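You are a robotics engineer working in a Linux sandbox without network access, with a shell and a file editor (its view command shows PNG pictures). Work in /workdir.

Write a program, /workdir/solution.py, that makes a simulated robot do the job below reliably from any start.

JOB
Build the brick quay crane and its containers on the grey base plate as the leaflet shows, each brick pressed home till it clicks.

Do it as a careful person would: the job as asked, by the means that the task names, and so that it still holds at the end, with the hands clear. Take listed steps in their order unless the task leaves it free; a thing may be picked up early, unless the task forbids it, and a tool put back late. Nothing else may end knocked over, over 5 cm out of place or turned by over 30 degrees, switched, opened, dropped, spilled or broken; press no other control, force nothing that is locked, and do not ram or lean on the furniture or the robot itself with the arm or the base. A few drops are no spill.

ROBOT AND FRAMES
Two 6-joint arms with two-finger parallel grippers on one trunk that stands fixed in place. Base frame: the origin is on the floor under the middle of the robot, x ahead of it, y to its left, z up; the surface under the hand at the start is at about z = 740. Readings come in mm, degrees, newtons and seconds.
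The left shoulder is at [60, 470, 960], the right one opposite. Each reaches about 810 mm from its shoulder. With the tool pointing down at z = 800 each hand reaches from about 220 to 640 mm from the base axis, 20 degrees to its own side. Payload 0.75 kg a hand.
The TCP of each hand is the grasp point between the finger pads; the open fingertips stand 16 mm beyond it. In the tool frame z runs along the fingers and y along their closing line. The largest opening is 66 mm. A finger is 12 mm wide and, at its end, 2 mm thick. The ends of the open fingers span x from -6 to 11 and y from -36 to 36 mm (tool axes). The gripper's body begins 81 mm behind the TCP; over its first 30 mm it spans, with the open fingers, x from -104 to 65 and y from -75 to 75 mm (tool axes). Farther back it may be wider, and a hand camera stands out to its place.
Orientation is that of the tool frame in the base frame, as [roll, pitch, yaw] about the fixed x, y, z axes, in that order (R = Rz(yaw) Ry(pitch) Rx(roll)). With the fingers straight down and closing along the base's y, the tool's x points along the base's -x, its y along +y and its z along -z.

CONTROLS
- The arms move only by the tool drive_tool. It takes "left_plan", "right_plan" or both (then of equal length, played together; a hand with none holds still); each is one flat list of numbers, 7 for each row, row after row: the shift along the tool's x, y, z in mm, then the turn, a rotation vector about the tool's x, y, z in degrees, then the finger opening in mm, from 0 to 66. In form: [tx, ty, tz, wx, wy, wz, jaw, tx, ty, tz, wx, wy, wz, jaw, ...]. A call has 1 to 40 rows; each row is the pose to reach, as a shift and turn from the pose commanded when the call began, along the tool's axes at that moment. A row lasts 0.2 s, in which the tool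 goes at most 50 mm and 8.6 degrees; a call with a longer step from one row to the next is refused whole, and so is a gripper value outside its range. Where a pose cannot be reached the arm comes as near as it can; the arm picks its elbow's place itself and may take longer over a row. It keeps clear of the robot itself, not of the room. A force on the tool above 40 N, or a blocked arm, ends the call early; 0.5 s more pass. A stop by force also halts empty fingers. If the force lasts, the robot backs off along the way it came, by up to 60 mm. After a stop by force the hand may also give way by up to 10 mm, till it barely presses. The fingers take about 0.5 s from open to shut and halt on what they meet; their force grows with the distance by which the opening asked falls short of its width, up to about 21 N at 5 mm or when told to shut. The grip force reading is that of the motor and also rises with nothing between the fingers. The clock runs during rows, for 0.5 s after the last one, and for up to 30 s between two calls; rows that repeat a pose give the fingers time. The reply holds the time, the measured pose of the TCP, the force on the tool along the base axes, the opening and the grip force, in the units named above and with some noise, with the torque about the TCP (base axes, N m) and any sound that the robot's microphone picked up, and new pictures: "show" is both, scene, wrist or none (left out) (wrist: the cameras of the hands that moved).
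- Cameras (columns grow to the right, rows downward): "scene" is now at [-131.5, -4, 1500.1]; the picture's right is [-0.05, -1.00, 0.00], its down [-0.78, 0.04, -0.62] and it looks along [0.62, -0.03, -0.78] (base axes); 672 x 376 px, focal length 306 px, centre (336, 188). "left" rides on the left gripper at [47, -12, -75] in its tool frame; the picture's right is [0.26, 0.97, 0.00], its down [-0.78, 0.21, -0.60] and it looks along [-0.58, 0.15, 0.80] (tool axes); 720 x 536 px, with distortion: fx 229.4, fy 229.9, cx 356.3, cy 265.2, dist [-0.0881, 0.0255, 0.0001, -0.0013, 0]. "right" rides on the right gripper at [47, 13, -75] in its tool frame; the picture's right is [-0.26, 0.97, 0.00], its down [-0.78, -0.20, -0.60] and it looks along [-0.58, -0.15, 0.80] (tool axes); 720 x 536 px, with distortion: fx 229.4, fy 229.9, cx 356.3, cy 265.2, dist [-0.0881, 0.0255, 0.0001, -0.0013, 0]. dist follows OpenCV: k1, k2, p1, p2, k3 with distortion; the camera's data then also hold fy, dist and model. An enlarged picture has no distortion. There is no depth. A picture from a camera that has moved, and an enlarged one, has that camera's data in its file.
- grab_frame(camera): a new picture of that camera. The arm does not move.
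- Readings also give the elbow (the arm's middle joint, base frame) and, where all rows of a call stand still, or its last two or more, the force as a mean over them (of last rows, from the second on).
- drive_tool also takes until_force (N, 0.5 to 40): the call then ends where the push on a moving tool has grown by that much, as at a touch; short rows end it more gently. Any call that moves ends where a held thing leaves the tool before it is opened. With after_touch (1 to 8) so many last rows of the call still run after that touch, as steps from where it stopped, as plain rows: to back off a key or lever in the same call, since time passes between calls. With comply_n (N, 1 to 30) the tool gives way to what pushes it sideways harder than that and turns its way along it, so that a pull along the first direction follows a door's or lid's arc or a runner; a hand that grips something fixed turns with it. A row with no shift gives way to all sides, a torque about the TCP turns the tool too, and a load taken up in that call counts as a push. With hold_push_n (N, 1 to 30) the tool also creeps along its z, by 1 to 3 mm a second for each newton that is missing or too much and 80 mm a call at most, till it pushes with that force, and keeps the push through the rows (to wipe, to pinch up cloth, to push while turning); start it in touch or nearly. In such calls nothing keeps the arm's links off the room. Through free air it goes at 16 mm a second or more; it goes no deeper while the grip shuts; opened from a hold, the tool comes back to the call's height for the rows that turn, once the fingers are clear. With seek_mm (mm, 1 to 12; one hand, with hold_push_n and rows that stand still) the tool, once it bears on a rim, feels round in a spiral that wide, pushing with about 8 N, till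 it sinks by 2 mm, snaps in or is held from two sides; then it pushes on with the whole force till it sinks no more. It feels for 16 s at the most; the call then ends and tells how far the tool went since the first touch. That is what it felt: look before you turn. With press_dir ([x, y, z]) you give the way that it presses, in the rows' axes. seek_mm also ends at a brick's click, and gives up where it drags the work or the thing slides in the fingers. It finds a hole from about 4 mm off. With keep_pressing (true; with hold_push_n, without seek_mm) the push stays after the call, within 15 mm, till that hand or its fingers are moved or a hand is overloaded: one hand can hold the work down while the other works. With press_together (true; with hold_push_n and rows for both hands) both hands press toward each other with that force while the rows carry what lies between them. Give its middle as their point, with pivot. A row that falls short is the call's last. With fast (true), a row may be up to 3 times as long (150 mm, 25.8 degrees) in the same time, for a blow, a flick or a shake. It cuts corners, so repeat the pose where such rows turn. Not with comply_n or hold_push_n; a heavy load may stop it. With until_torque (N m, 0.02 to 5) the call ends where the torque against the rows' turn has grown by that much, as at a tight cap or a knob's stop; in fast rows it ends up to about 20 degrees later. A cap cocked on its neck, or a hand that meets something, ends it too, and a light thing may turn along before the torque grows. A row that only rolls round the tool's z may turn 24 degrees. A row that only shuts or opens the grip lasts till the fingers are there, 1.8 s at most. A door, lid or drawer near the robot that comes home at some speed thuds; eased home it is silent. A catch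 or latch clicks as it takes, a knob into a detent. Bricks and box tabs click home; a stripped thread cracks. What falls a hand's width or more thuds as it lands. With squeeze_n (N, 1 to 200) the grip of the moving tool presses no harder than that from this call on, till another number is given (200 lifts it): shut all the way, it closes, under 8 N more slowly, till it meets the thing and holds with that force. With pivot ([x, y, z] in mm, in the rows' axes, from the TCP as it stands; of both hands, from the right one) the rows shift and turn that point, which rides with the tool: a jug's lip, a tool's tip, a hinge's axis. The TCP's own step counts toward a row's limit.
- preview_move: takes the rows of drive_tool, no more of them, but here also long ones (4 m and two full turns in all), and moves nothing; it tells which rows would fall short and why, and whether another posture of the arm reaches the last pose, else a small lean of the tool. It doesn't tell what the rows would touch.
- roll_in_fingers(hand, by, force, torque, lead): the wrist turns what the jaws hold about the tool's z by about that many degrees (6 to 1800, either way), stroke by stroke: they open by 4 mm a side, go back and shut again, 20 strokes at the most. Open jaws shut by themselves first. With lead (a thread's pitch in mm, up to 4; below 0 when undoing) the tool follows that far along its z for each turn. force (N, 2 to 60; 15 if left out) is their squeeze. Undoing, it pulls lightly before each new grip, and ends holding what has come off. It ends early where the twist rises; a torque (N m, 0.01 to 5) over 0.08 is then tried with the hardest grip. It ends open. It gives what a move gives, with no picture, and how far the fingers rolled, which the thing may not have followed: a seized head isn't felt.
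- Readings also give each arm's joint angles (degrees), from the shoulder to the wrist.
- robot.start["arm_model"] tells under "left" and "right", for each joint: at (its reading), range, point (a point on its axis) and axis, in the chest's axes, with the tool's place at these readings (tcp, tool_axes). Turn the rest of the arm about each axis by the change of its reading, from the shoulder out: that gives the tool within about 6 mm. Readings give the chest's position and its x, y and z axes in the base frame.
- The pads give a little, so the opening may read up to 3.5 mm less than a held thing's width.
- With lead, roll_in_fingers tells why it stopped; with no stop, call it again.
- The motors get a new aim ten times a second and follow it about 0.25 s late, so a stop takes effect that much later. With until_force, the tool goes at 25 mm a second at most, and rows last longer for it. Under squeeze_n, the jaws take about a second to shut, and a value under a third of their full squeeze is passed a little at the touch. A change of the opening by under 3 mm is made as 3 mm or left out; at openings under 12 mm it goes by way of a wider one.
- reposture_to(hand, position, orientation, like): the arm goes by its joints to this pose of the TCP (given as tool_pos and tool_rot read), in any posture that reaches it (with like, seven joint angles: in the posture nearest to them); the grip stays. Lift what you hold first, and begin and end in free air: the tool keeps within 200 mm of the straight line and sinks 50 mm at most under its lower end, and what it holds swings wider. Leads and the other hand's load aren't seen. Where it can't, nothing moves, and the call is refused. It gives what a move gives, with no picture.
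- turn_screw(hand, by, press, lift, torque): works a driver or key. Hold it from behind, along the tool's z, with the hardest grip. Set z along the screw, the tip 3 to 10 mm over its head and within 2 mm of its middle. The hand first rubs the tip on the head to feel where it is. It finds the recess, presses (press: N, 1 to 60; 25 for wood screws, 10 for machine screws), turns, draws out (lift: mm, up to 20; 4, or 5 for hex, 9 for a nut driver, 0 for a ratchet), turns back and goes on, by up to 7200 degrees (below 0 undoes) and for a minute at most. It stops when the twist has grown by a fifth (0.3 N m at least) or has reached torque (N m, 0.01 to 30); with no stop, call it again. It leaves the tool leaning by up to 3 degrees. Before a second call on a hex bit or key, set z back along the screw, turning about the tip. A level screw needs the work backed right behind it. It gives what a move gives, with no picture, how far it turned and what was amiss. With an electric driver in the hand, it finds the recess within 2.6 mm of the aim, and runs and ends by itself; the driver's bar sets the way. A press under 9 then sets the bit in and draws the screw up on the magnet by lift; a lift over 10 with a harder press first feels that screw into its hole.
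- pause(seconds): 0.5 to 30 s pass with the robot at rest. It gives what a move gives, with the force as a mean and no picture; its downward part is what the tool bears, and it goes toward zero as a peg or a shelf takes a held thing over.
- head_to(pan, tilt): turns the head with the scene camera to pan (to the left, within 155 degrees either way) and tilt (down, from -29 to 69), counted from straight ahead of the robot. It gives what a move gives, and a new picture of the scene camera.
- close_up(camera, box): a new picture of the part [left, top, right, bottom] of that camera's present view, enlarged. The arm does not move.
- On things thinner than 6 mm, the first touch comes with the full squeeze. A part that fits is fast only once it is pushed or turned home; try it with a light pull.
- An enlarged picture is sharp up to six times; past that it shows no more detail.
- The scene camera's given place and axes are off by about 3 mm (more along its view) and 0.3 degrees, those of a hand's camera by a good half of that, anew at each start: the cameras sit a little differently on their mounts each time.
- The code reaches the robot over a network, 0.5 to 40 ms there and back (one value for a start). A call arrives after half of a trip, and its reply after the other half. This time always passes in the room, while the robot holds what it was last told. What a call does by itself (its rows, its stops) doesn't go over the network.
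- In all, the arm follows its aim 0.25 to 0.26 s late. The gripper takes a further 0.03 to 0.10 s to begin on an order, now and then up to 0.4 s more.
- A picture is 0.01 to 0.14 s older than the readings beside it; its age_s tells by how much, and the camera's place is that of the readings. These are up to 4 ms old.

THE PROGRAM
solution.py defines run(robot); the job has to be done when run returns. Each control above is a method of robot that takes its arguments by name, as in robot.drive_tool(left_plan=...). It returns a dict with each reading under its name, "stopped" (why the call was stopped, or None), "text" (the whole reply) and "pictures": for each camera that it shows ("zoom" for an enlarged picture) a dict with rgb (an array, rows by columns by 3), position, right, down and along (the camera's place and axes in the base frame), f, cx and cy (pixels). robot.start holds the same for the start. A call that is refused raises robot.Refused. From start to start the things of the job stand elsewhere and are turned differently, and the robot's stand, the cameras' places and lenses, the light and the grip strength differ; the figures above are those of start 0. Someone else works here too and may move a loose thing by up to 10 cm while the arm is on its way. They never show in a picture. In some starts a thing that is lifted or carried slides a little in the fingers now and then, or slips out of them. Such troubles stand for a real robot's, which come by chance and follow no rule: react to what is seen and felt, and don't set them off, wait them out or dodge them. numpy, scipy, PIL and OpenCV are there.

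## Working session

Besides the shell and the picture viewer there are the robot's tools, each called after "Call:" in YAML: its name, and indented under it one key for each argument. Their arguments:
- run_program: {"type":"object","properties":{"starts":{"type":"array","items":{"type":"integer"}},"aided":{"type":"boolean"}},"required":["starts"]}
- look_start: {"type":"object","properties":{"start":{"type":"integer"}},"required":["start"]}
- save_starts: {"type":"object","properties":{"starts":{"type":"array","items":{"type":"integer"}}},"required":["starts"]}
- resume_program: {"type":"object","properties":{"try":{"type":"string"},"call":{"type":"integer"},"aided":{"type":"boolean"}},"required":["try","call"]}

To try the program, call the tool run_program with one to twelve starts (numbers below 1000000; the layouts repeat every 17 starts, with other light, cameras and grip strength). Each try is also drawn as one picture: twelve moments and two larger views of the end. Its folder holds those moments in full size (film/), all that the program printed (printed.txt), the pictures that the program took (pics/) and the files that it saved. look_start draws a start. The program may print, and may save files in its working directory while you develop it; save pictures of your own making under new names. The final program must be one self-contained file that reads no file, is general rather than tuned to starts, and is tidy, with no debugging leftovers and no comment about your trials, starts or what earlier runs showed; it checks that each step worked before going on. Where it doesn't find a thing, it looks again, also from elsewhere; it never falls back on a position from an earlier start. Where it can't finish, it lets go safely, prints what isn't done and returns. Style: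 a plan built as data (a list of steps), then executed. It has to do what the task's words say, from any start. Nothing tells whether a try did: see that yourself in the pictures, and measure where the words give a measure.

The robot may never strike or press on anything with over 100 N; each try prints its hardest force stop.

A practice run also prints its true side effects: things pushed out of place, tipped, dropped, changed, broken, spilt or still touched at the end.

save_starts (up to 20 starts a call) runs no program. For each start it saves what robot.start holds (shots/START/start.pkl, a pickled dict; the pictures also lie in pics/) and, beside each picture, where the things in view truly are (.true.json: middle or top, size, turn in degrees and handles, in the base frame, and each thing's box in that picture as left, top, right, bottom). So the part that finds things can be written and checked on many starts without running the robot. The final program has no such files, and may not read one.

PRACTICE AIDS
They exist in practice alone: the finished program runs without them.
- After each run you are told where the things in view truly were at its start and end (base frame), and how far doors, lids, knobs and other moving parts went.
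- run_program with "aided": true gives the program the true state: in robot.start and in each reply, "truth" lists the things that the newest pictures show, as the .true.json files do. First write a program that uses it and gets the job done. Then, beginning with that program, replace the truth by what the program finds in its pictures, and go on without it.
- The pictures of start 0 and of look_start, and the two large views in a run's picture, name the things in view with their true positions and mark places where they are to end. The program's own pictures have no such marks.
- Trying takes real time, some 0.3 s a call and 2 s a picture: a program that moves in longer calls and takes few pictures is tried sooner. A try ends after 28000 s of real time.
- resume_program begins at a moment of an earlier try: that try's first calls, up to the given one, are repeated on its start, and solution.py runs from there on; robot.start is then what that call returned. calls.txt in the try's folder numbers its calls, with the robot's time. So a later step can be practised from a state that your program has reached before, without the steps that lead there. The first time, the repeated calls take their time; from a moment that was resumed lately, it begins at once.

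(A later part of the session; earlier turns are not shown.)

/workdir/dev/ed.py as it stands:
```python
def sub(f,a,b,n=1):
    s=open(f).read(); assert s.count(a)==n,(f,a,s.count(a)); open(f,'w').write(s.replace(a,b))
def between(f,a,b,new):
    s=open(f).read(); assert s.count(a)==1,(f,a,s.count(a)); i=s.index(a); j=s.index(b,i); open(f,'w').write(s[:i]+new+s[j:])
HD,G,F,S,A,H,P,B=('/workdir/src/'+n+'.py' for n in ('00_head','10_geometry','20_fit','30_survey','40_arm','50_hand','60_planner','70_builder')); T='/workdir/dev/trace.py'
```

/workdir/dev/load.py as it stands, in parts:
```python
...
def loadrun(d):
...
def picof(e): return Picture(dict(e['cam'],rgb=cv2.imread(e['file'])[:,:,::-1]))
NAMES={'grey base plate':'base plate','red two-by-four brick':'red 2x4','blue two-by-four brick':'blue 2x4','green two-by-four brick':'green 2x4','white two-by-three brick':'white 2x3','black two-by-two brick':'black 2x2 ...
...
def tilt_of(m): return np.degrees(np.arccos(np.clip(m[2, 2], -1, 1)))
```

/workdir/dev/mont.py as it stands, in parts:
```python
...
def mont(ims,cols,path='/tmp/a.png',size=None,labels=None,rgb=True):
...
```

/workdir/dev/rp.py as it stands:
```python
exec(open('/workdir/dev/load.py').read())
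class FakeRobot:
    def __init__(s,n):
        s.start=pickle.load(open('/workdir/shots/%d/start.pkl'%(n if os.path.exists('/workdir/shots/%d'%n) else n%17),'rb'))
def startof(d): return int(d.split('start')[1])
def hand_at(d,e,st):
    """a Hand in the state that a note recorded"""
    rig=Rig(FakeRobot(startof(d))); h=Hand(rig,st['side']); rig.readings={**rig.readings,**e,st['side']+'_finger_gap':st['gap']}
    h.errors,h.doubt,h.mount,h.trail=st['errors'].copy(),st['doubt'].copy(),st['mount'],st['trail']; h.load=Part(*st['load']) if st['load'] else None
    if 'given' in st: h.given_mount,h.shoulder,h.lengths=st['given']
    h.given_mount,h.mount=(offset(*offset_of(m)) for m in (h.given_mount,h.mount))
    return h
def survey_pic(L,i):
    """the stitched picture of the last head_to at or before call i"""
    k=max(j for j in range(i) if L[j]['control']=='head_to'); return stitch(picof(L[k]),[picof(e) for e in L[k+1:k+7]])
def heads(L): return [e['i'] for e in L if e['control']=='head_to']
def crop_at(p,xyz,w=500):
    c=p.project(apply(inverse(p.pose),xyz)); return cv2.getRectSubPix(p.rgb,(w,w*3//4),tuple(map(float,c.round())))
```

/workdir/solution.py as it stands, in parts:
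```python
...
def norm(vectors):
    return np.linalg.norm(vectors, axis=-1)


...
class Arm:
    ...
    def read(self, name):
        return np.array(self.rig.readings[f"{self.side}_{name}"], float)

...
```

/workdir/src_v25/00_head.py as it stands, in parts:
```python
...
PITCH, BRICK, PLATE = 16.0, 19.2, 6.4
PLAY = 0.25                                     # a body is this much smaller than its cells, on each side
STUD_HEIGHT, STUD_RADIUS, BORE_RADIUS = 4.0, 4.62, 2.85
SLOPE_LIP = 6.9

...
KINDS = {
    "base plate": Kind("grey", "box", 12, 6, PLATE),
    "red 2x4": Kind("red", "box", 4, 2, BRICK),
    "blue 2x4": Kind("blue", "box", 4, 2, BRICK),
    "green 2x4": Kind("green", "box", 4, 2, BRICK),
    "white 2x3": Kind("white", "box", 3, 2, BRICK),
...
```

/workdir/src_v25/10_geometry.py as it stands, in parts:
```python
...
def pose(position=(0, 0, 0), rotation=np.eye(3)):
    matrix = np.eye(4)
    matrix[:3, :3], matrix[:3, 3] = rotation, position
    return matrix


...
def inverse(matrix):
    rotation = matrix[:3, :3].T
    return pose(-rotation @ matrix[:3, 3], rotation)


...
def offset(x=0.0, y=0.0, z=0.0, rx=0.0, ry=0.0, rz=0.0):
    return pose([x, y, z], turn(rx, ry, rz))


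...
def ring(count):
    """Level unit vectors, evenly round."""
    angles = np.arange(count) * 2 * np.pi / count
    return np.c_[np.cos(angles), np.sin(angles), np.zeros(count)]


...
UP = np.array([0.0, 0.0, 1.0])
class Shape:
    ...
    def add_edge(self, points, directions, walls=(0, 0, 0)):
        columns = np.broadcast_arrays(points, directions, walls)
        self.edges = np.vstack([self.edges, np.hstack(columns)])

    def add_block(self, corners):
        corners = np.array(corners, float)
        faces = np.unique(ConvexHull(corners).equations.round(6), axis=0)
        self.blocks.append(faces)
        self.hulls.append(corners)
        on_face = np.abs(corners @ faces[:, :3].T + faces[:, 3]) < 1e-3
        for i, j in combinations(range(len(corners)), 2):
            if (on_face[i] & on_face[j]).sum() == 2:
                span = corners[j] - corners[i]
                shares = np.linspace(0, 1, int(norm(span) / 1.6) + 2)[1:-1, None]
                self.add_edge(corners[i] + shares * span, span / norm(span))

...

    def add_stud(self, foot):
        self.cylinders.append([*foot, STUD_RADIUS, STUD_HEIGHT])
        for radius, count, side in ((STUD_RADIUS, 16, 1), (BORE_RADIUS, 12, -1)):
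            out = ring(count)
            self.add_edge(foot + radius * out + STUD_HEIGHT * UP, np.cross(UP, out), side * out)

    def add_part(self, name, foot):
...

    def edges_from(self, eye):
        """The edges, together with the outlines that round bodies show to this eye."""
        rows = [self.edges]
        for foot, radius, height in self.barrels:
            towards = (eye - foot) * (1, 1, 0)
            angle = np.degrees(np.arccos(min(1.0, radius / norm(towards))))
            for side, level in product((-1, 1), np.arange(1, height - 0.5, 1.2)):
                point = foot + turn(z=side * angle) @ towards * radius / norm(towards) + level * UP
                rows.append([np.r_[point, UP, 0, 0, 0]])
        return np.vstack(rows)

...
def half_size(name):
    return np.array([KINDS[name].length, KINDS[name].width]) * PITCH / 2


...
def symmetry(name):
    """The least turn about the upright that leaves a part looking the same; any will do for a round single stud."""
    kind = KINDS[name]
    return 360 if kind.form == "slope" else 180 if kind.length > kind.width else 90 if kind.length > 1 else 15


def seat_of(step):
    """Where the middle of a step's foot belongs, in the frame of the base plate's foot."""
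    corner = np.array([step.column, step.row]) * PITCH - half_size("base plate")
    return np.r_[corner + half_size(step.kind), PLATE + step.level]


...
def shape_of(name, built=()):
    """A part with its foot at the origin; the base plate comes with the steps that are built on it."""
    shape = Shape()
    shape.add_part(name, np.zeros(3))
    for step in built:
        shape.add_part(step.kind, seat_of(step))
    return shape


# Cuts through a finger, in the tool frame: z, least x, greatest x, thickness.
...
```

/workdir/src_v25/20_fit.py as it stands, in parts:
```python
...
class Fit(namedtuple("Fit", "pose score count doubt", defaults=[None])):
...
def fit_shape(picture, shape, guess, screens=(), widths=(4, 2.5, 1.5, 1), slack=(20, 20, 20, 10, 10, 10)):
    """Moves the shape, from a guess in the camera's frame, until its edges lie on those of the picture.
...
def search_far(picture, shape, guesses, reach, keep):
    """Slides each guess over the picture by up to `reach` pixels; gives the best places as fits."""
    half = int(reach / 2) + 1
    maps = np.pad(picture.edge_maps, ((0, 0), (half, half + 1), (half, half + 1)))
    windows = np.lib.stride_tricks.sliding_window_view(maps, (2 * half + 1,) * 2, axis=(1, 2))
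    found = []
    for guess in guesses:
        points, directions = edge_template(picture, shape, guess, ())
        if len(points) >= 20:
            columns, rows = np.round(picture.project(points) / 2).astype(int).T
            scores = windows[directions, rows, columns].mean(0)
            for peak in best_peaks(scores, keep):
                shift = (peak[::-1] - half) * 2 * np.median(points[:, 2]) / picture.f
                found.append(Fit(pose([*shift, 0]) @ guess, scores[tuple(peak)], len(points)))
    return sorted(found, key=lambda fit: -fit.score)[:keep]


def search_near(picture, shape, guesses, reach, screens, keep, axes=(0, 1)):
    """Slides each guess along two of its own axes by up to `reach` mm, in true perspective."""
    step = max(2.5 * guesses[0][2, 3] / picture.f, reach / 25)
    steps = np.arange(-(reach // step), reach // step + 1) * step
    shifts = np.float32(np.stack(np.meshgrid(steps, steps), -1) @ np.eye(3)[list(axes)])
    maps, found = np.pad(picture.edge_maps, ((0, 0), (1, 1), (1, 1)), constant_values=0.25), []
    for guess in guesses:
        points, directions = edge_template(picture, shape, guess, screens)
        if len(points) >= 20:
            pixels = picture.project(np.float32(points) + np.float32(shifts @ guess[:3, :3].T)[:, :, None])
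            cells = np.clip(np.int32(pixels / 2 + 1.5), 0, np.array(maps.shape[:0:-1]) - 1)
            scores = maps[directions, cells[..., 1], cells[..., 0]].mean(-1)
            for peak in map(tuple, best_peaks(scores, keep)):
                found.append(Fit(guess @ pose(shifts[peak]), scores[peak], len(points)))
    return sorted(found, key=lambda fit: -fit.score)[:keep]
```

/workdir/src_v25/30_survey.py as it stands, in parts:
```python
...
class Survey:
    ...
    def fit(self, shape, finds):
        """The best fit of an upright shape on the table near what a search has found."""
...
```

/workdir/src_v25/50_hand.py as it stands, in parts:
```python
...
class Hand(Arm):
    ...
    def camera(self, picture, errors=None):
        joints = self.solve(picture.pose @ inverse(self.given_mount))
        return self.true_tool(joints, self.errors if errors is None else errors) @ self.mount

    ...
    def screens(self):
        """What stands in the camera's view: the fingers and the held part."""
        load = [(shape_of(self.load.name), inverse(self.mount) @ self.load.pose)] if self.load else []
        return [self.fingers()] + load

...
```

Call:
run_program:
  starts: [0,1,2,3,5,6,8,12]
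  aided: true

```text
start 0: the program ran to its end; ended at 785 s after 395 calls; force stops 0; side effects: none; picture: runs/025_start0/film.png
truly, at the start (base frame, mm): grey base plate middle [414.0, -85.0, 745.0], turned 83.0 degrees; red two-by-four brick middle [579.0, -135.0, 752.0], turned -77.0 degrees; blue two-by-four brick middle [482.0, -277.0, 752.0], turned 54.0 degrees; black round brick middle [531.0, -177.0, 752.0], turned 23.0 degrees; black two-by-two brick middle [655.0, 137.0, 752.0], turned -104.0 degrees; black two-by-two brick middle [471.0, -374.0, 752.0], turned 148.0 degrees; green two-by-four brick middle [392.0, 388.0, 752.0], turned 113.0 degrees; white two-by-three brick middle [362.0, 62.0, 752.0], turned 87.0 degrees; yellow two-by-two brick middle [498.0, 221.0, 752.0], turned -7.0 degrees; yellow two-by-two brick middle [316.0, -56.0, 752.0], turned -11.0 degrees; yellow two-by-two brick middle [570.0, -225.0, 752.0], turned -77.0 degrees; yellow two-by-two brick middle [366.0, -236.0, 752.0], turned 3.0 degrees; yellow two-by-ten building plate middle [374.0, 222.0, 745.0], turned -21.0 degrees; blue two-by-two brick middle [302.0, -243.0, 752.0], turned 19.0 degrees; red two-by-two brick middle [405.0, 141.0, 752.0], turned -156.0 degrees; clear blue two-by-two brick middle [561.0, -309.0, 752.0], turned -47.0 degrees
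truly, at the end (base frame, mm): grey base plate middle [411.0, -87.0, 745.0], turned 83.0 degrees; red two-by-four brick middle [386.0, -35.0, 758.0], turned 83.0 degrees; blue two-by-four brick middle [373.0, -130.0, 758.0], turned -97.0 degrees; black round brick middle [424.0, -177.0, 758.0], turned -51.0 degrees; black two-by-two brick middle [439.0, -122.0, 758.0], turned 173.0 degrees; black two-by-two brick middle [451.0, -27.0, 758.0], turned -7.0 degrees; green two-by-four brick middle [351.0, -53.0, 756.0], turned 76.0 degrees; white two-by-three brick middle [475.0, 52.0, 752.0], turned -69.0 degrees; yellow two-by-two brick middle [498.0, 221.0, 752.0], turned -7.0 degrees; yellow two-by-two brick middle [309.0, -58.0, 752.0], turned -7.0 degrees; yellow two-by-two brick middle [570.0, -225.0, 752.0], turned -77.0 degrees; yellow two-by-two brick middle [424.0, -257.0, 756.0], turned 121.0 degrees; yellow two-by-ten building plate middle [506.0, -117.0, 751.0], turned -48.0 degrees; blue two-by-two brick middle [343.0, -328.0, 752.0], turned 159.0 degrees; red two-by-two brick middle [343.0, 17.0, 756.0], turned -57.0 degrees; clear blue two-by-two brick middle [300.0, -15.0, 756.0], turned 10.0 degrees
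built 5 heard {'click': 5, 'pop': 0, 'thud': 0} calls 395 {'taps': 42, 'pics': 161, 'surveys': 2, 'pushes': 0, 'picks': 17} real 1072

start 1: the program ran to its end; ended at 677 s after 299 calls; force stops 0; side effects: crane on the floor; picture: runs/025_start1/film.png
truly, at the start (base frame, mm): grey base plate middle [401.0, -73.0, 745.0], turned 90.0 degrees; red two-by-four brick middle [297.0, -269.0, 752.0], turned 80.0 degrees; blue two-by-four brick middle [441.0, -257.0, 752.0], turned -90.0 degrees; black round brick middle [547.0, 134.0, 752.0], turned -115.0 degrees; black two-by-two brick middle [431.0, 241.0, 752.0], turned -169.0 degrees; black two-by-two brick middle [485.0, 21.0, 752.0], turned -167.0 degrees; green two-by-four brick middle [335.0, 189.0, 752.0], turned 85.0 degrees; white two-by-three brick middle [308.0, 59.0, 752.0], turned -93.0 degrees; yellow two-by-two brick middle [641.0, 120.0, 752.0], turned 15.0 degrees; yellow two-by-two brick middle [530.0, -345.0, 752.0], turned -17.0 degrees; yellow two-by-two brick middle [378.0, -324.0, 752.0], turned 31.0 degrees; yellow two-by-two brick middle [314.0, -80.0, 752.0], turned 6.0 degrees; yellow two-by-ten building plate middle [534.0, -81.0, 745.0], turned 134.0 degrees; blue two-by-two brick middle [506.0, -220.0, 752.0], turned -14.0 degrees; red two-by-two brick middle [498.0, 160.0, 752.0], turned -108.0 degrees; clear blue two-by-two brick middle [376.0, -205.0, 752.0], turned -69.0 degrees
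truly, at the end (base frame, mm): grey base plate middle [406.0, -27.0, 745.0], turned 90.0 degrees; red two-by-four brick middle [437.0, -400.0, 752.0], turned -87.0 degrees; blue two-by-four brick middle [456.0, -282.0, 752.0], turned 66.0 degrees; black round brick middle [281.0, 54.0, 748.0], turned -151.0 degrees; black two-by-two brick middle [465.0, 208.0, 756.0], turned 76.0 degrees; black two-by-two brick middle [484.0, 22.0, 752.0], turned -168.0 degrees; green two-by-four brick middle [357.0, 178.0, 752.0], turned -99.0 degrees; white two-by-three brick middle [308.0, 71.0, 752.0], turned -149.0 degrees; yellow two-by-two brick middle [641.0, 120.0, 752.0], turned 15.0 degrees; yellow two-by-two brick middle [530.0, -345.0, 752.0], turned -17.0 degrees; yellow two-by-two brick middle [378.0, -324.0, 752.0], turned 31.0 degrees; yellow two-by-two brick middle [-98.0, 401.0, 16.0], turned 127.0 degrees; yellow two-by-ten building plate middle [535.0, -81.0, 745.0], turned 134.0 degrees; blue two-by-two brick middle [596.0, -195.0, 756.0], turned 112.0 degrees; red two-by-two brick middle [360.0, 285.0, 752.0], turned -40.0 degrees; clear blue two-by-two brick middle [474.0, -20.0, 757.0], turned -41.0 degrees
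built 0 heard {'click': 0, 'pop': 0, 'thud': 2} calls 299 {'taps': 14, 'pics': 113, 'surveys': 2, 'pushes': 0, 'picks': 14} real 986

start 2: the program ran to its end; ended at 681 s after 296 calls; force stops 0; side effects: none; picture: runs/025_start2/film.png
truly, at the start (base frame, mm): grey base plate middle [418.0, -75.0, 745.0], turned 86.0 degrees; red two-by-four brick middle [531.0, -79.0, 752.0], turned 104.0 degrees; blue two-by-four brick middle [530.0, -309.0, 752.0], turned -93.0 degrees; black round brick middle [343.0, 62.0, 752.0], turned 38.0 degrees; black two-by-two brick middle [306.0, -8.0, 752.0], turned -138.0 degrees; black two-by-two brick middle [328.0, -186.0, 752.0], turned -174.0 degrees; green two-by-four brick middle [362.0, 368.0, 752.0], turned 14.0 degrees; white two-by-three brick middle [576.0, 95.0, 752.0], turned -155.0 degrees; yellow two-by-two brick middle [384.0, -211.0, 752.0], turned 151.0 degrees; yellow two-by-two brick middle [551.0, -190.0, 752.0], turned 169.0 degrees; yellow two-by-two brick middle [442.0, -285.0, 752.0], turned -33.0 degrees; yellow two-by-two brick middle [393.0, -378.0, 752.0], turned 51.0 degrees; yellow two-by-ten building plate middle [495.0, 184.0, 745.0], turned -94.0 degrees; blue two-by-two brick middle [585.0, -280.0, 752.0], turned 138.0 degrees; red two-by-two brick middle [403.0, 275.0, 752.0], turned -30.0 degrees; clear blue two-by-two brick middle [473.0, -407.0, 752.0], turned 106.0 degrees
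truly, at the end (base frame, mm): 
built 0 heard {'click': 0, 'pop': 0, 'thud': 0} calls 296 {'taps': 25, 'pics': 109, 'surveys': 2, 'pushes': 0, 'picks': 15} real 920

start 3: the program ran to its end; ended at 922 s after 490 calls; force stops 0; side effects: none; picture: runs/025_start3/film.png
truly, at the start (base frame, mm): grey base plate middle [405.0, -143.0, 745.0], turned 90.0 degrees; red two-by-four brick middle [520.0, -290.0, 752.0], turned 83.0 degrees; blue two-by-four brick middle [308.0, -212.0, 752.0], turned -76.0 degrees; black round brick middle [554.0, -181.0, 752.0], turned 3.0 degrees; black two-by-two brick middle [567.0, -123.0, 752.0], turned 176.0 degrees; black two-by-two brick middle [489.0, -122.0, 752.0], turned 2.0 degrees; green two-by-four brick middle [327.0, 234.0, 752.0], turned 45.0 degrees; white two-by-three brick middle [286.0, 53.0, 752.0], turned 90.0 degrees; yellow two-by-two brick middle [572.0, 133.0, 752.0], turned 29.0 degrees; yellow two-by-two brick middle [360.0, -317.0, 752.0], turned 36.0 degrees; yellow two-by-two brick middle [300.0, -82.0, 752.0], turned 47.0 degrees; yellow two-by-two brick middle [390.0, -455.0, 752.0], turned 38.0 degrees; yellow two-by-ten building plate middle [401.0, 54.0, 745.0], turned 160.0 degrees; blue two-by-two brick middle [437.0, -353.0, 752.0], turned -89.0 degrees; red two-by-two brick middle [526.0, 75.0, 752.0], turned -154.0 degrees; clear blue two-by-two brick middle [511.0, -205.0, 752.0], turned -86.0 degrees
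truly, at the end (base frame, mm): grey base plate middle [402.0, -143.0, 745.0], turned 91.0 degrees; red two-by-four brick middle [369.0, -95.0, 758.0], turned -89.0 degrees; blue two-by-four brick middle [370.0, -191.0, 758.0], turned 91.0 degrees; black round brick middle [427.0, -230.0, 758.0], turned 166.0 degrees; black two-by-two brick middle [434.0, -174.0, 758.0], turned -89.0 degrees; black two-by-two brick middle [433.0, -78.0, 758.0], turned 91.0 degrees; green two-by-four brick middle [369.0, -111.0, 777.0], turned -89.0 degrees; white two-by-three brick middle [370.0, -183.0, 777.0], turned -89.0 degrees; yellow two-by-two brick middle [434.0, -174.0, 797.0], turned 1.0 degrees; yellow two-by-two brick middle [434.0, -174.0, 777.0], turned -89.0 degrees; yellow two-by-two brick middle [433.0, -78.0, 777.0], turned -179.0 degrees; yellow two-by-two brick middle [433.0, -78.0, 797.0], turned -89.0 degrees; yellow two-by-ten building plate middle [365.0, -36.0, 758.0], turned -151.0 degrees; blue two-by-two brick middle [400.0, -80.0, 791.0], turned 14.0 degrees; red two-by-two brick middle [428.0, 27.0, 752.0], turned 180.0 degrees; clear blue two-by-two brick middle [605.0, -211.0, 752.0], turned -77.0 degrees
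built 11 heard {'click': 11, 'pop': 0, 'thud': 1} calls 490 {'taps': 56, 'pics': 201, 'surveys': 2, 'pushes': 0, 'picks': 21} real 1271

start 5: the program ran to its end; ended at 659 s after 284 calls; force stops 0; side effects: none; picture: runs/025_start5/film.png
truly, at the start (base frame, mm): grey base plate middle [401.0, -73.0, 745.0], turned 90.0 degrees; red two-by-four brick middle [324.0, -278.0, 752.0], turned -8.0 degrees; blue two-by-four brick middle [481.0, -237.0, 752.0], turned -120.0 degrees; black round brick middle [440.0, 50.0, 752.0], turned -157.0 degrees; black two-by-two brick middle [651.0, 132.0, 752.0], turned 34.0 degrees; black two-by-two brick middle [514.0, 76.0, 752.0], turned -50.0 degrees; green two-by-four brick middle [311.0, 74.0, 752.0], turned 82.0 degrees; white two-by-three brick middle [310.0, 342.0, 752.0], turned -83.0 degrees; yellow two-by-two brick middle [539.0, -87.0, 752.0], turned -56.0 degrees; yellow two-by-two brick middle [543.0, -315.0, 752.0], turned 43.0 degrees; yellow two-by-two brick middle [306.0, -1.0, 752.0], turned 145.0 degrees; yellow two-by-two brick middle [528.0, -159.0, 752.0], turned -107.0 degrees; yellow two-by-ten building plate middle [411.0, 192.0, 745.0], turned 73.0 degrees; blue two-by-two brick middle [291.0, -92.0, 752.0], turned -115.0 degrees; red two-by-two brick middle [561.0, 153.0, 752.0], turned -11.0 degrees; clear blue two-by-two brick middle [379.0, -212.0, 752.0], turned 133.0 degrees
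truly, at the end (base frame, mm): 
built 0 heard {'click': 0, 'pop': 0, 'thud': 0} calls 284 {'taps': 18, 'pics': 105, 'surveys': 2, 'pushes': 0, 'picks': 14} real 932

start 6: the program ran to its end; ended at 735 s after 325 calls; force stops 0; side effects: none; picture: runs/025_start6/film.png
truly, at the start (base frame, mm): grey base plate middle [344.0, -135.0, 745.0], turned 102.0 degrees; red two-by-four brick middle [523.0, -236.0, 752.0], turned -42.0 degrees; blue two-by-four brick middle [482.0, -320.0, 752.0], turned 120.0 degrees; black round brick middle [514.0, -42.0, 752.0], turned -27.0 degrees; black two-by-two brick middle [375.0, 79.0, 752.0], turned 80.0 degrees; black two-by-two brick middle [552.0, -466.0, 752.0], turned 156.0 degrees; green two-by-four brick middle [323.0, 281.0, 752.0], turned 58.0 degrees; white two-by-three brick middle [414.0, 22.0, 752.0], turned -176.0 degrees; yellow two-by-two brick middle [579.0, 187.0, 752.0], turned -64.0 degrees; yellow two-by-two brick middle [310.0, -281.0, 752.0], turned -23.0 degrees; yellow two-by-two brick middle [302.0, -370.0, 752.0], turned 102.0 degrees; yellow two-by-two brick middle [382.0, -324.0, 752.0], turned -121.0 degrees; yellow two-by-ten building plate middle [452.0, 152.0, 745.0], turned -105.0 degrees; blue two-by-two brick middle [324.0, -446.0, 752.0], turned -1.0 degrees; red two-by-two brick middle [522.0, 147.0, 752.0], turned -77.0 degrees; clear blue two-by-two brick middle [503.0, -126.0, 752.0], turned -163.0 degrees
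truly, at the end (base frame, mm): grey base plate middle [344.0, -135.0, 745.0], turned 102.0 degrees; red two-by-four brick middle [335.0, -209.0, 762.0], turned 146.0 degrees; blue two-by-four brick middle [485.0, -333.0, 752.0], turned 5.0 degrees; black round brick middle [519.0, -305.0, 748.0], turned -154.0 degrees; black two-by-two brick middle [351.0, -43.0, 766.0], turned 134.0 degrees; black two-by-two brick middle [552.0, -466.0, 752.0], turned 156.0 degrees; green two-by-four brick middle [353.0, 293.0, 752.0], turned 140.0 degrees; white two-by-three brick middle [448.0, -64.0, 752.0], turned -118.0 degrees; yellow two-by-two brick middle [579.0, 187.0, 752.0], turned -64.0 degrees; yellow two-by-two brick middle [310.0, -281.0, 752.0], turned -23.0 degrees; yellow two-by-two brick middle [400.0, -382.0, 752.0], turned -132.0 degrees; yellow two-by-two brick middle [382.0, -324.0, 752.0], turned -121.0 degrees; yellow two-by-ten building plate middle [425.0, 95.0, 745.0], turned 164.0 degrees; blue two-by-two brick middle [373.0, -264.0, 752.0], turned -117.0 degrees; red two-by-two brick middle [273.0, -120.0, 752.0], turned -70.0 degrees; clear blue two-by-two brick middle [437.0, -260.0, 752.0], turned -78.0 degrees
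built 0 heard {'click': 0, 'pop': 0, 'thud': 0} calls 325 {'taps': 18, 'pics': 122, 'surveys': 2, 'pushes': 0, 'picks': 15} real 981

start 8: the program ran to its end; ended at 711 s after 311 calls; force stops 0; side effects: none; picture: runs/025_start8/film.png
truly, at the start (base frame, mm): grey base plate middle [447.0, -117.0, 745.0], turned 91.0 degrees; red two-by-four brick middle [502.0, -313.0, 752.0], turned -117.0 degrees; blue two-by-four brick middle [556.0, -165.0, 752.0], turned 11.0 degrees; black round brick middle [379.0, 8.0, 752.0], turned 18.0 degrees; black two-by-two brick middle [402.0, 285.0, 752.0], turned -153.0 degrees; black two-by-two brick middle [350.0, -443.0, 752.0], turned 165.0 degrees; green two-by-four brick middle [470.0, 168.0, 752.0], turned -80.0 degrees; white two-by-three brick middle [639.0, 121.0, 752.0], turned 170.0 degrees; yellow two-by-two brick middle [623.0, 188.0, 752.0], turned -118.0 degrees; yellow two-by-two brick middle [440.0, -461.0, 752.0], turned -36.0 degrees; yellow two-by-two brick middle [357.0, -138.0, 752.0], turned -117.0 degrees; yellow two-by-two brick middle [353.0, -373.0, 752.0], turned 90.0 degrees; yellow two-by-ten building plate middle [578.0, 35.0, 745.0], turned -10.0 degrees; blue two-by-two brick middle [425.0, -289.0, 752.0], turned 140.0 degrees; red two-by-two brick middle [424.0, 52.0, 752.0], turned -11.0 degrees; clear blue two-by-two brick middle [615.0, -313.0, 752.0], turned 76.0 degrees
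truly, at the end (base frame, mm): grey base plate middle [447.0, -117.0, 745.0], turned 91.0 degrees; red two-by-four brick middle [477.0, -423.0, 752.0], turned -98.0 degrees; blue two-by-four brick middle [563.0, -138.0, 752.0], turned -178.0 degrees; black round brick middle [338.0, 72.0, 752.0], turned 19.0 degrees; black two-by-two brick middle [344.0, -14.0, 752.0], turned 9.0 degrees; black two-by-two brick middle [350.0, -443.0, 752.0], turned 165.0 degrees; green two-by-four brick middle [386.0, 123.0, 756.0], turned -1.0 degrees; white two-by-three brick middle [357.0, 185.0, 752.0], turned -133.0 degrees; yellow two-by-two brick middle [623.0, 188.0, 752.0], turned -118.0 degrees; yellow two-by-two brick middle [557.0, -315.0, 752.0], turned -79.0 degrees; yellow two-by-two brick middle [357.0, -138.0, 752.0], turned -117.0 degrees; yellow two-by-two brick middle [353.0, -373.0, 752.0], turned 90.0 degrees; yellow two-by-ten building plate middle [509.0, 74.0, 745.0], turned 90.0 degrees; blue two-by-two brick middle [538.0, -478.0, 752.0], turned 132.0 degrees; red two-by-two brick middle [443.0, -64.0, 762.0], turned -137.0 degrees; clear blue two-by-two brick middle [443.0, -317.0, 752.0], turned 124.0 degrees
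built 0 heard {'click': 0, 'pop': 0, 'thud': 0} calls 311 {'taps': 17, 'pics': 117, 'surveys': 2, 'pushes': 0, 'picks': 15} real 936

start 12: the program ran to its end; ended at 1009 s after 511 calls; force stops 0; side effects: crane on the floor; crane on the floor; picture: runs/025_start12/film.png
truly, at the start (base frame, mm): grey base plate middle [395.0, -67.0, 745.0], turned 86.0 degrees; red two-by-four brick middle [449.0, -298.0, 752.0], turned -149.0 degrees; blue two-by-four brick middle [338.0, -243.0, 752.0], turned 94.0 degrees; black round brick middle [295.0, 193.0, 752.0], turned 139.0 degrees; black two-by-two brick middle [409.0, 67.0, 752.0], turned 2.0 degrees; black two-by-two brick middle [472.0, -232.0, 752.0], turned 170.0 degrees; green two-by-four brick middle [613.0, 159.0, 752.0], turned -2.0 degrees; white two-by-three brick middle [500.0, -23.0, 752.0], turned -72.0 degrees; yellow two-by-two brick middle [539.0, 84.0, 752.0], turned 132.0 degrees; yellow two-by-two brick middle [296.0, -111.0, 752.0], turned -148.0 degrees; yellow two-by-two brick middle [354.0, -368.0, 752.0], turned 30.0 degrees; yellow two-by-two brick middle [290.0, -395.0, 752.0], turned -143.0 degrees; yellow two-by-ten building plate middle [361.0, 118.0, 745.0], turned 178.0 degrees; blue two-by-two brick middle [271.0, -211.0, 752.0], turned 168.0 degrees; red two-by-two brick middle [488.0, 163.0, 752.0], turned 146.0 degrees; clear blue two-by-two brick middle [496.0, -100.0, 752.0], turned -52.0 degrees
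truly, at the end (base frame, mm): grey base plate middle [392.0, -74.0, 745.0], turned 85.0 degrees; red two-by-four brick middle [364.0, -24.0, 758.0], turned -95.0 degrees; blue two-by-four brick middle [356.0, -119.0, 758.0], turned -95.0 degrees; black round brick middle [409.0, -164.0, 758.0], turned 51.0 degrees; black two-by-two brick middle [421.0, -109.0, 758.0], turned -5.0 degrees; black two-by-two brick middle [429.0, -13.0, 758.0], turned 85.0 degrees; green two-by-four brick middle [363.0, -40.0, 777.0], turned -95.0 degrees; white two-by-three brick middle [357.0, -112.0, 777.0], turned -95.0 degrees; yellow two-by-two brick middle [421.0, -109.0, 797.0], turned 176.0 degrees; yellow two-by-two brick middle [429.0, -13.0, 777.0], turned 85.0 degrees; yellow two-by-two brick middle [421.0, -109.0, 777.0], turned -5.0 degrees; yellow two-by-two brick middle [429.0, -13.0, 797.0], turned 85.0 degrees; yellow two-by-ten building plate middle [376.0, 133.0, 745.0], turned 27.0 degrees; blue two-by-two brick middle [466.0, -83.0, 756.0], turned 80.0 degrees; red two-by-two brick middle [282.0, -28.0, 752.0], turned -170.0 degrees; clear blue two-by-two brick middle [396.0, -253.0, 752.0], turned -11.0 degrees
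built 11 heard {'click': 11, 'pop': 0, 'thud': 4} calls 511 {'taps': 58, 'pics': 203, 'surveys': 2, 'pushes': 0, 'picks': 22} real 1435
```

```bash
cd /workdir && cat > dev/drops.py <<'EOF'
import os; os.environ['OMP_NUM_THREADS']=os.environ['OPENBLAS_NUM_THREADS']='1'
exec(open('/workdir/dev/rp.py').read())
D=[]
for d in sorted(glob.glob('/workdir/runs/025*')):
    d=d.split('/')[-1]; L=loadrun(d)
    for e in L:
        if 'far' in e['notes']: D.append(dict(run=d,far=e,near=[],L=L,**{k:e['notes']['far'][k] for k in ('name','mode','over','at','truth','plate','built','loose')}))
        if 'near' in e['notes']: D[-1]['near'].append(e)
for k,s in enumerate(D):
    s['k']=k; t=s['truth']; s['known']=NAMES.get(t['name'])==s['name'] or (s['name']=='black drum' and t['name']=='black round brick')
    s['dist']=norm(np.array(t['centre'][:2])-s['at'][:2,3])
EOF
cat > /tmp/t.py <<'EOF'
exec(open('/workdir/dev/drops.py').read())
for mode in ('flat','tilt','flip'):
  for over in (0,1):
    print(mode,over,'; '.join('%d %s h%.0f t%.0f>%d z%.0f d%.0f'%(s['k'],s['name'][-4:],s['at'][2,3]-740,tilt_of(s['at']),s['truth']['tilt'],s['truth']['foot_top_z'][0]-740,s['dist']) for s in D if s['mode']==mode and s['over']==over and s['known']))
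print([(s['k'],s['name']) for s in D if not s['known']])
EOF
python3 /tmp/t.py
```

```text
flat 0 0  2x2 h51 t5>90 z0 d40; 10  2x4 h43 t6>0 z0 d22; 13  2x3 h45 t9>0 z0 d11; 15  2x4 h45 t0>0 z0 d4; 16  2x2 h44 t4>0 z0 d6; 17  2x4 h49 t10>0 z0 d7; 26 beam h47 t4>0 z0 d5; 32  2x4 h59 t25>0 z0 d33; 47  2x4 h40 t7>0 z0 d4; 50  2x3 h45 t10>0 z0 d13; 56  2x2 h54 t5>180 z0 d56; 59  2x4 h46 t2>0 z0 d9; 68 lard h49 t9>90 z-3 d152; 69  2x4 h45 t9>0 z0 d5; 81  2x2 h60 t5>180 z0 d70; 82  2x3 h62 t42>180 z0 d110
flat 1 3  2x4 h92 t12>90 z0 d25; 7  2x3 h87 t3>0 z0 d89; 33  2x4 h64 t12>180 z0 d62; 42 beam h92 t8>9 z0 d3; 48  2x2 h74 t10>0 z0 d59; 52 beam h89 t2>16 z0 d8
tilt 0 9  2x2 h64 t73>180 z0 d50; 11  2x2 h77 t53>90 z0 d63; 35  2x3 h79 t72>0 z0 d92; 53  2x2 h67 t70>180 z0 d86; 64  2x3 h59 t38>0 z0 d50; 71  2x4 h86 t63>0 z0 d28; 73  2x4 h91 t78>90 z0 d101; 77  2x2 h68 t61>0 z0 d95; 79 beam h109 t87>0 z0 d73
tilt 1 2  2x2 h114 t76>90 z0 d95; 8 beam h139 t78>176 z0 d109; 12  2x2 h86 t76>0 z0 d248; 18  2x2 h100 t80>22 z0 d23; 20 lard h99 t77>90 z-2 d152; 30  2x2 h139 t78>90 z0 d67; 31  2x2 h132 t72>0 z0 d125; 34  2x2 h105 t79>90 z0 d87; 36  2x4 h112 t84>163 z-1 d62; 51  2x4 h86 t79>90 z11 d16; 72  2x2 h93 t79>0 z0 d96; 75  2x2 h84 t75>180 z11 d22
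flip 0 14  2x2 h87 t106>90 z0 d58; 28  2x2 h87 t90>180 z0 d121; 39  2x2 h83 t111>0 z0 d91; 61  2x2 h81 t103>0 z0 d72; 66 beam h111 t93>180 z0 d57; 78  2x2 h65 t85>180 z0 d73
flip 1 1  2x2 h102 t106>90 z0 d53; 40  2x2 h159 t93>148 z-2 d72; 43  2x2 h130 t113>141 z28 d35; 57  2x2 h91 t105>0 z0 d20; 62  2x2 h100 t99>90 z11 d11; 63  2x2 h85 t102>0 z0 d41; 67  2x4 h112 t109>180 z11 d48; 74  2x4 h99 t101>180 z0 d81
[(4, 'blue slope'), (5, 'white roof'), (6, 'black drum'), (19, 'white roof'), (21, 'orange lamp'), (22, 'blue slope'), (23, 'black drum'), (24, 'white roof'), (25, 'blue slope'), (27, 'orange lamp'), (29, 'black drum'), (37, 'orange lamp'), (38, 'black drum'), (41, 'white roof'), (44, 'blue slope'), (45, 'orange lamp'), (46, 'black drum'), (49, 'black drum'), (54, 'blue slope'), (55, 'orange lamp'), (58, 'white roof'), (60, 'black drum'), (65, 'blue slope'), (70, 'orange lamp'), (76, 'white roof'), (80, 'black drum'), (83, 'blue slope')]
```

```bash
cd /workdir && cat > /tmp/t.py <<'EOF'
exec(open('/workdir/dev/drops.py').read())
ims=[]
for k in (56,81,82,33,9,53,8,36,75,28,66,78,40,67,74,68,20,3,51,62,0,11,18,43):
    s=D[k]
    if not s['near']: continue
    e=s['near'][0]; h=hand_at(s['run'],e,e['notes']['near']); p=picof(e); p.pose=h.camera(p)
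    im=cv2.resize(crop_at(p,s['truth']['centre'],220),None,fx=1.45,fy=1.45,interpolation=cv2.INTER_CUBIC); cv2.putText(im,str(k),(3,14),0,.5,(255,255,0),1); ims.append(im)
mont(ims,6,size=(320,240))
EOF
python3 /tmp/t.py
```

```text
(no output)
```

View /tmp/a.png

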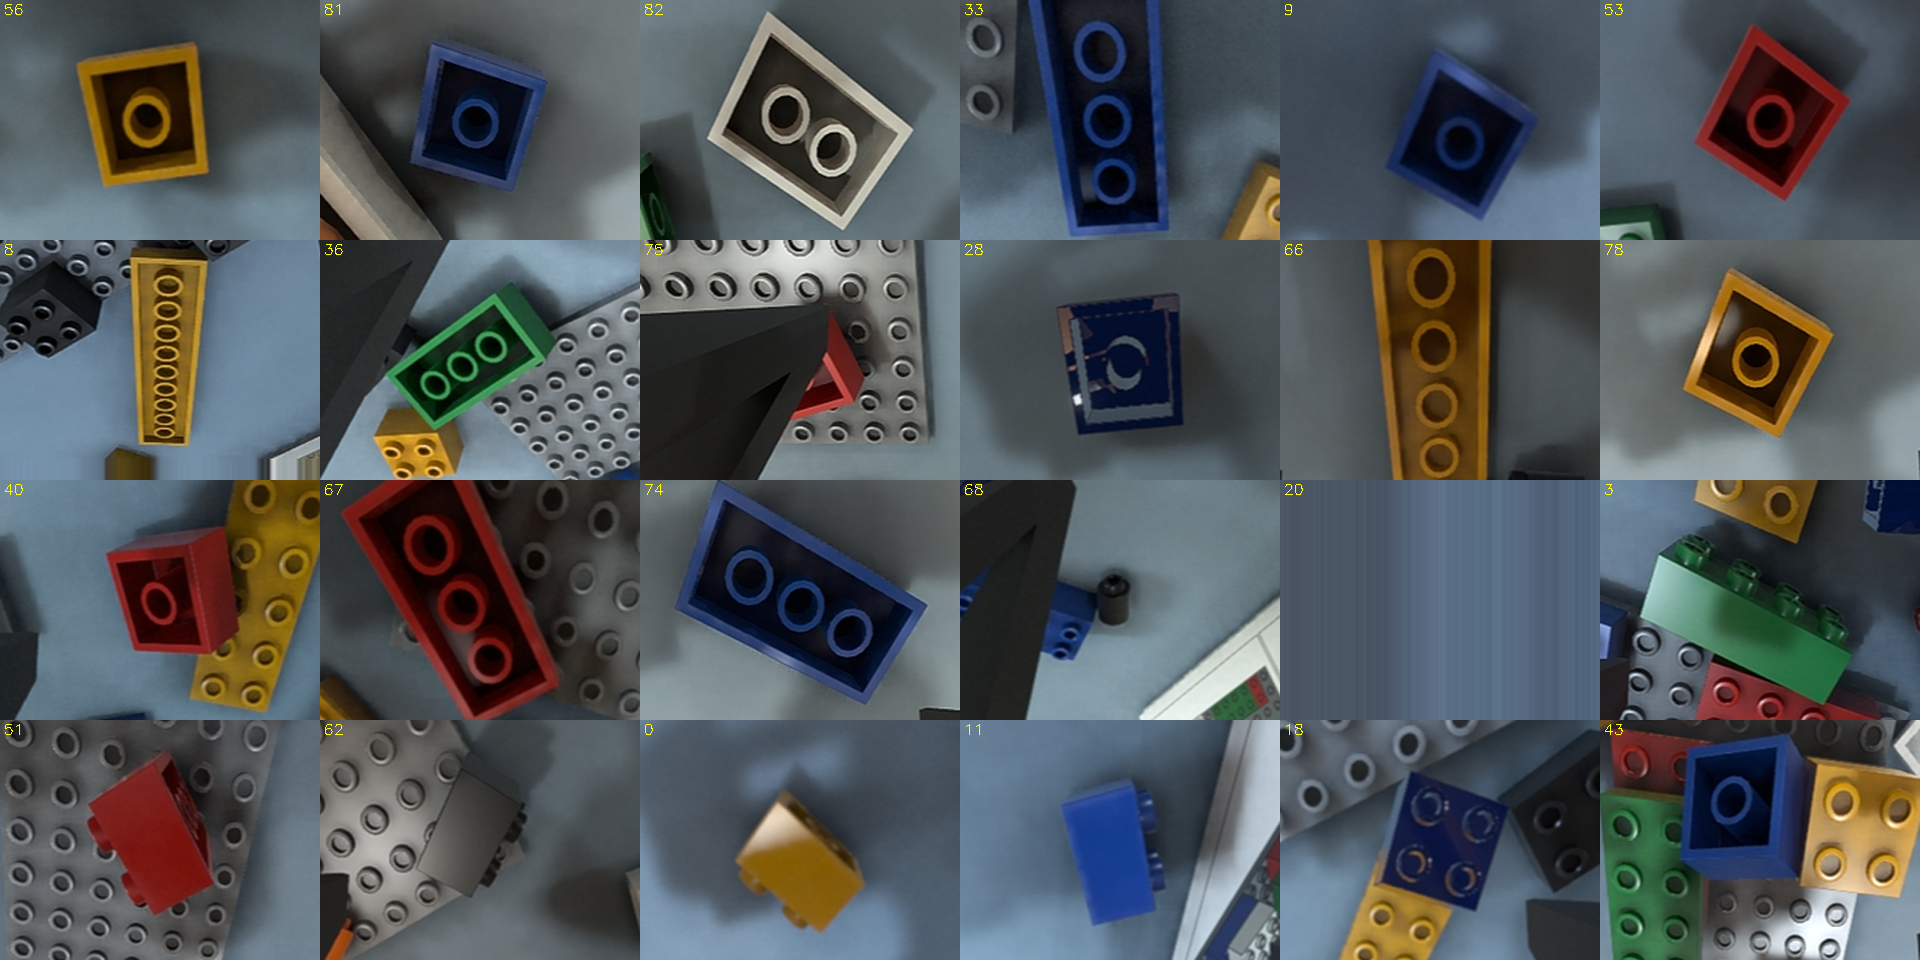

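```bash
cd /workdir && cat > /tmp/e.py <<'EOF'
exec(open('/workdir/dev/ed.py').read())
sub(HD,'SLOPE_LIP = 6.9','WALL, TUBE_RADII = 3.0, (6.5, 4.7)              # of a part\'s hollow underside\nSLOPE_LIP = 6.9')
between(G,'    def add_block(self, corners):','    def add_stud(self, foot):','''    def add_line(self, first, last):
        length = norm(last - first)
        self.add_edge(np.linspace(first, last, int(length / 1.6) + 2)[1:-1], (last - first) / length)

    def add_circle(self, centre, radius):
        out = ring(int(radius * 5))
        self.add_edge(centre + radius * out, np.cross(UP, out))
        return centre + radius * out

    def add_block(self, corners):
        corners = np.array(corners, float)
        faces = np.unique(ConvexHull(corners).equations.round(6), axis=0)
        self.blocks.append(faces)
        self.hulls.append(corners)
        on_face = np.abs(corners @ faces[:, :3].T + faces[:, 3]) < 1e-3
        for i, j in combinations(range(len(corners)), 2):
            if (on_face[i] & on_face[j]).sum() == 2:
                self.add_line(corners[i], corners[j])

    def add_barrel(self, foot, radius, height):
        self.cylinders.append([*foot, radius, height])
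        self.barrels.append((foot, radius, height))
        self.hulls.append(np.vstack([self.add_circle(foot + level * UP, radius) for level in (0, height)]))

''')
sub(G,'''    def edges_from(self, eye):''','''    def add_underside(self, name):
        kind, (x, y) = KINDS[name], half_size(name) - PLAY - WALL
        if kind.form == "round":
            self.add_circle(np.zeros(3), x)
        else:
            corners = np.array([(x, y, 0), (-x, y, 0), (-x, -y, 0), (x, -y, 0)])
            for k in range(4):
                self.add_line(corners[k - 1], corners[k])
        for *node, radius in product(range(1, kind.length), range(1, kind.width), TUBE_RADII):
            self.add_circle(np.r_[np.array(node) * PITCH - half_size(name), 0], radius)

    def edges_from(self, eye):''')
sub(G,'''    for step in built:
        shape.add_part(step.kind, seat_of(step))
''','''    for step in built:
        shape.add_part(step.kind, seat_of(step))
    if name != "base plate":
        shape.add_underside(name)
''')
between(F,'def search_near(','    return sorted(found, key=lambda fit: -fit.score)[:keep]\n\n\n' if False else '    maps, found = np.pad(picture.edge_maps, ((0, 0), (1, 1), (1, 1))','''def search_near(picture, shape, guesses, reach, screens, keep, axes=(0, 1)):
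    """Slides each guess along two of the first one's axes by up to `reach` mm, in true perspective."""
    step = max(2.5 * guesses[0][2, 3] / picture.f, reach / 25)
    steps = np.arange(-(reach // step), reach // step + 1) * step
    shifts = np.float32(np.stack(np.meshgrid(steps, steps), -1) @ guesses[0][:3, axes].T)
''')
sub(F,'np.float32(points) + np.float32(shifts @ guess[:3, :3].T)[:, :, None])','np.float32(points) + shifts[:, :, None])')
sub(F,'Fit(guess @ pose(shifts[peak]), scores[peak]','Fit(pose(shifts[peak]) @ guess, scores[peak]')
EOF
python3 /tmp/e.py; cat > /tmp/t.py <<'EOF'
exec(open('/workdir/dev/drops.py').read())
data=[]
for k in (56,81,82,33,9,53,78,74,66):
  s=D[k]
  for e in s['near']:
    h=hand_at(s['run'],e,e['notes']['near']); p=picof(e); c=inverse(h.camera(p)); sh=shape_of(s['name'])
    G_=[c@offset(*s['truth']['centre'][:2],740+KINDS[s['name']].height+4,rz=y)@offset(rx=180) for y in np.arange(0,symmetry(s['name']),2.)]
    f=max([fit_shape(p,sh,f.pose,h.screens()) for f in search_near(p,sh,G_,12,h.screens(),4)],key=lambda f:f.score)
    w=h.camera(p)@f.pose; print(k,'%.2f %d z %.1f tilt %.1f'%(f.score,f.count,w[2,3]-740-KINDS[s['name']].height,tilt_of(w)),end=' | '); data.append((p,s['name'],f.pose,h.screens()))
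print()
def ev():
    shape_of.cache_clear(); return np.mean([fit_shape(p,shape_of(n),g,sc,(2.5,1.5,1)).score for p,n,g,sc in data])
for WALL in (2.4,2.6,2.8,3.0,3.2,3.4): print('wall',WALL,'%.3f'%ev())
WALL=3.0
for a in (6.1,6.3,6.5,6.7,6.9): TUBE_RADII=(a,4.7); print('outer',a,'%.3f'%ev())
for a in (4.1,4.3,4.5,4.7,4.9,5.1): TUBE_RADII=(6.5,a); print('inner',a,'%.3f'%ev())
EOF
python3 /tmp/t.py
```

```text
56 0.88 232 z 3.9 tilt 179.5 | 56 0.91 191 z 4.5 tilt 179.6 | 81 0.82 232 z 5.3 tilt 179.5 | 81 0.82 232 z 5.8 tilt 179.2 | 82 0.97 286 z 4.3 tilt 179.4 | 82 0.93 327 z 4.2 tilt 179.3 | 33 0.91 381 z 4.3 tilt 179.3 | 33 0.90 389 z 4.6 tilt 178.9 | 9 0.81 232 z 4.1 tilt 179.7 | 9 0.74 232 z 4.1 tilt 180.0 | 53 0.92 197 z 4.7 tilt 178.3 | 53 0.89 262 z 4.1 tilt 179.5 | 78 0.93 232 z 4.7 tilt 179.8 | 78 0.86 232 z 4.8 tilt 179.9 | 74 0.93 383 z 4.6 tilt 179.4 | 74 0.91 472 z 4.0 tilt 179.2 | 66 0.91 812 z 4.2 tilt 179.8 | 66 0.91 973 z 4.2 tilt 179.0 | 
wall 2.4 0.693
wall 2.6 0.774
wall 2.8 0.865
wall 3.0 0.882
wall 3.2 0.809
wall 3.4 0.716
outer 6.1 0.760
outer 6.3 0.833
outer 6.5 0.882
outer 6.7 0.837
outer 6.9 0.756
inner 4.1 0.789
inner 4.3 0.822
inner 4.5 0.875
inner 4.7 0.882
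inner 4.9 0.824
inner 5.1 0.774
```

```bash
cd /workdir && cat > /tmp/t.py <<'EOF'
exec(open('/workdir/dev/drops.py').read())
ims=[]
for s in D:
    if s['known']: continue
    e=s['far']; p=picof(e)
    im=p.rgb.copy(); cv2.putText(im,str(s['k'])+' '+s['name'],(3,24),0,.9,(255,255,0),2); ims.append(im)
mont(ims[:20],5,size=(400,298))
EOF
python3 /tmp/t.py
```

```text
(no output)
```

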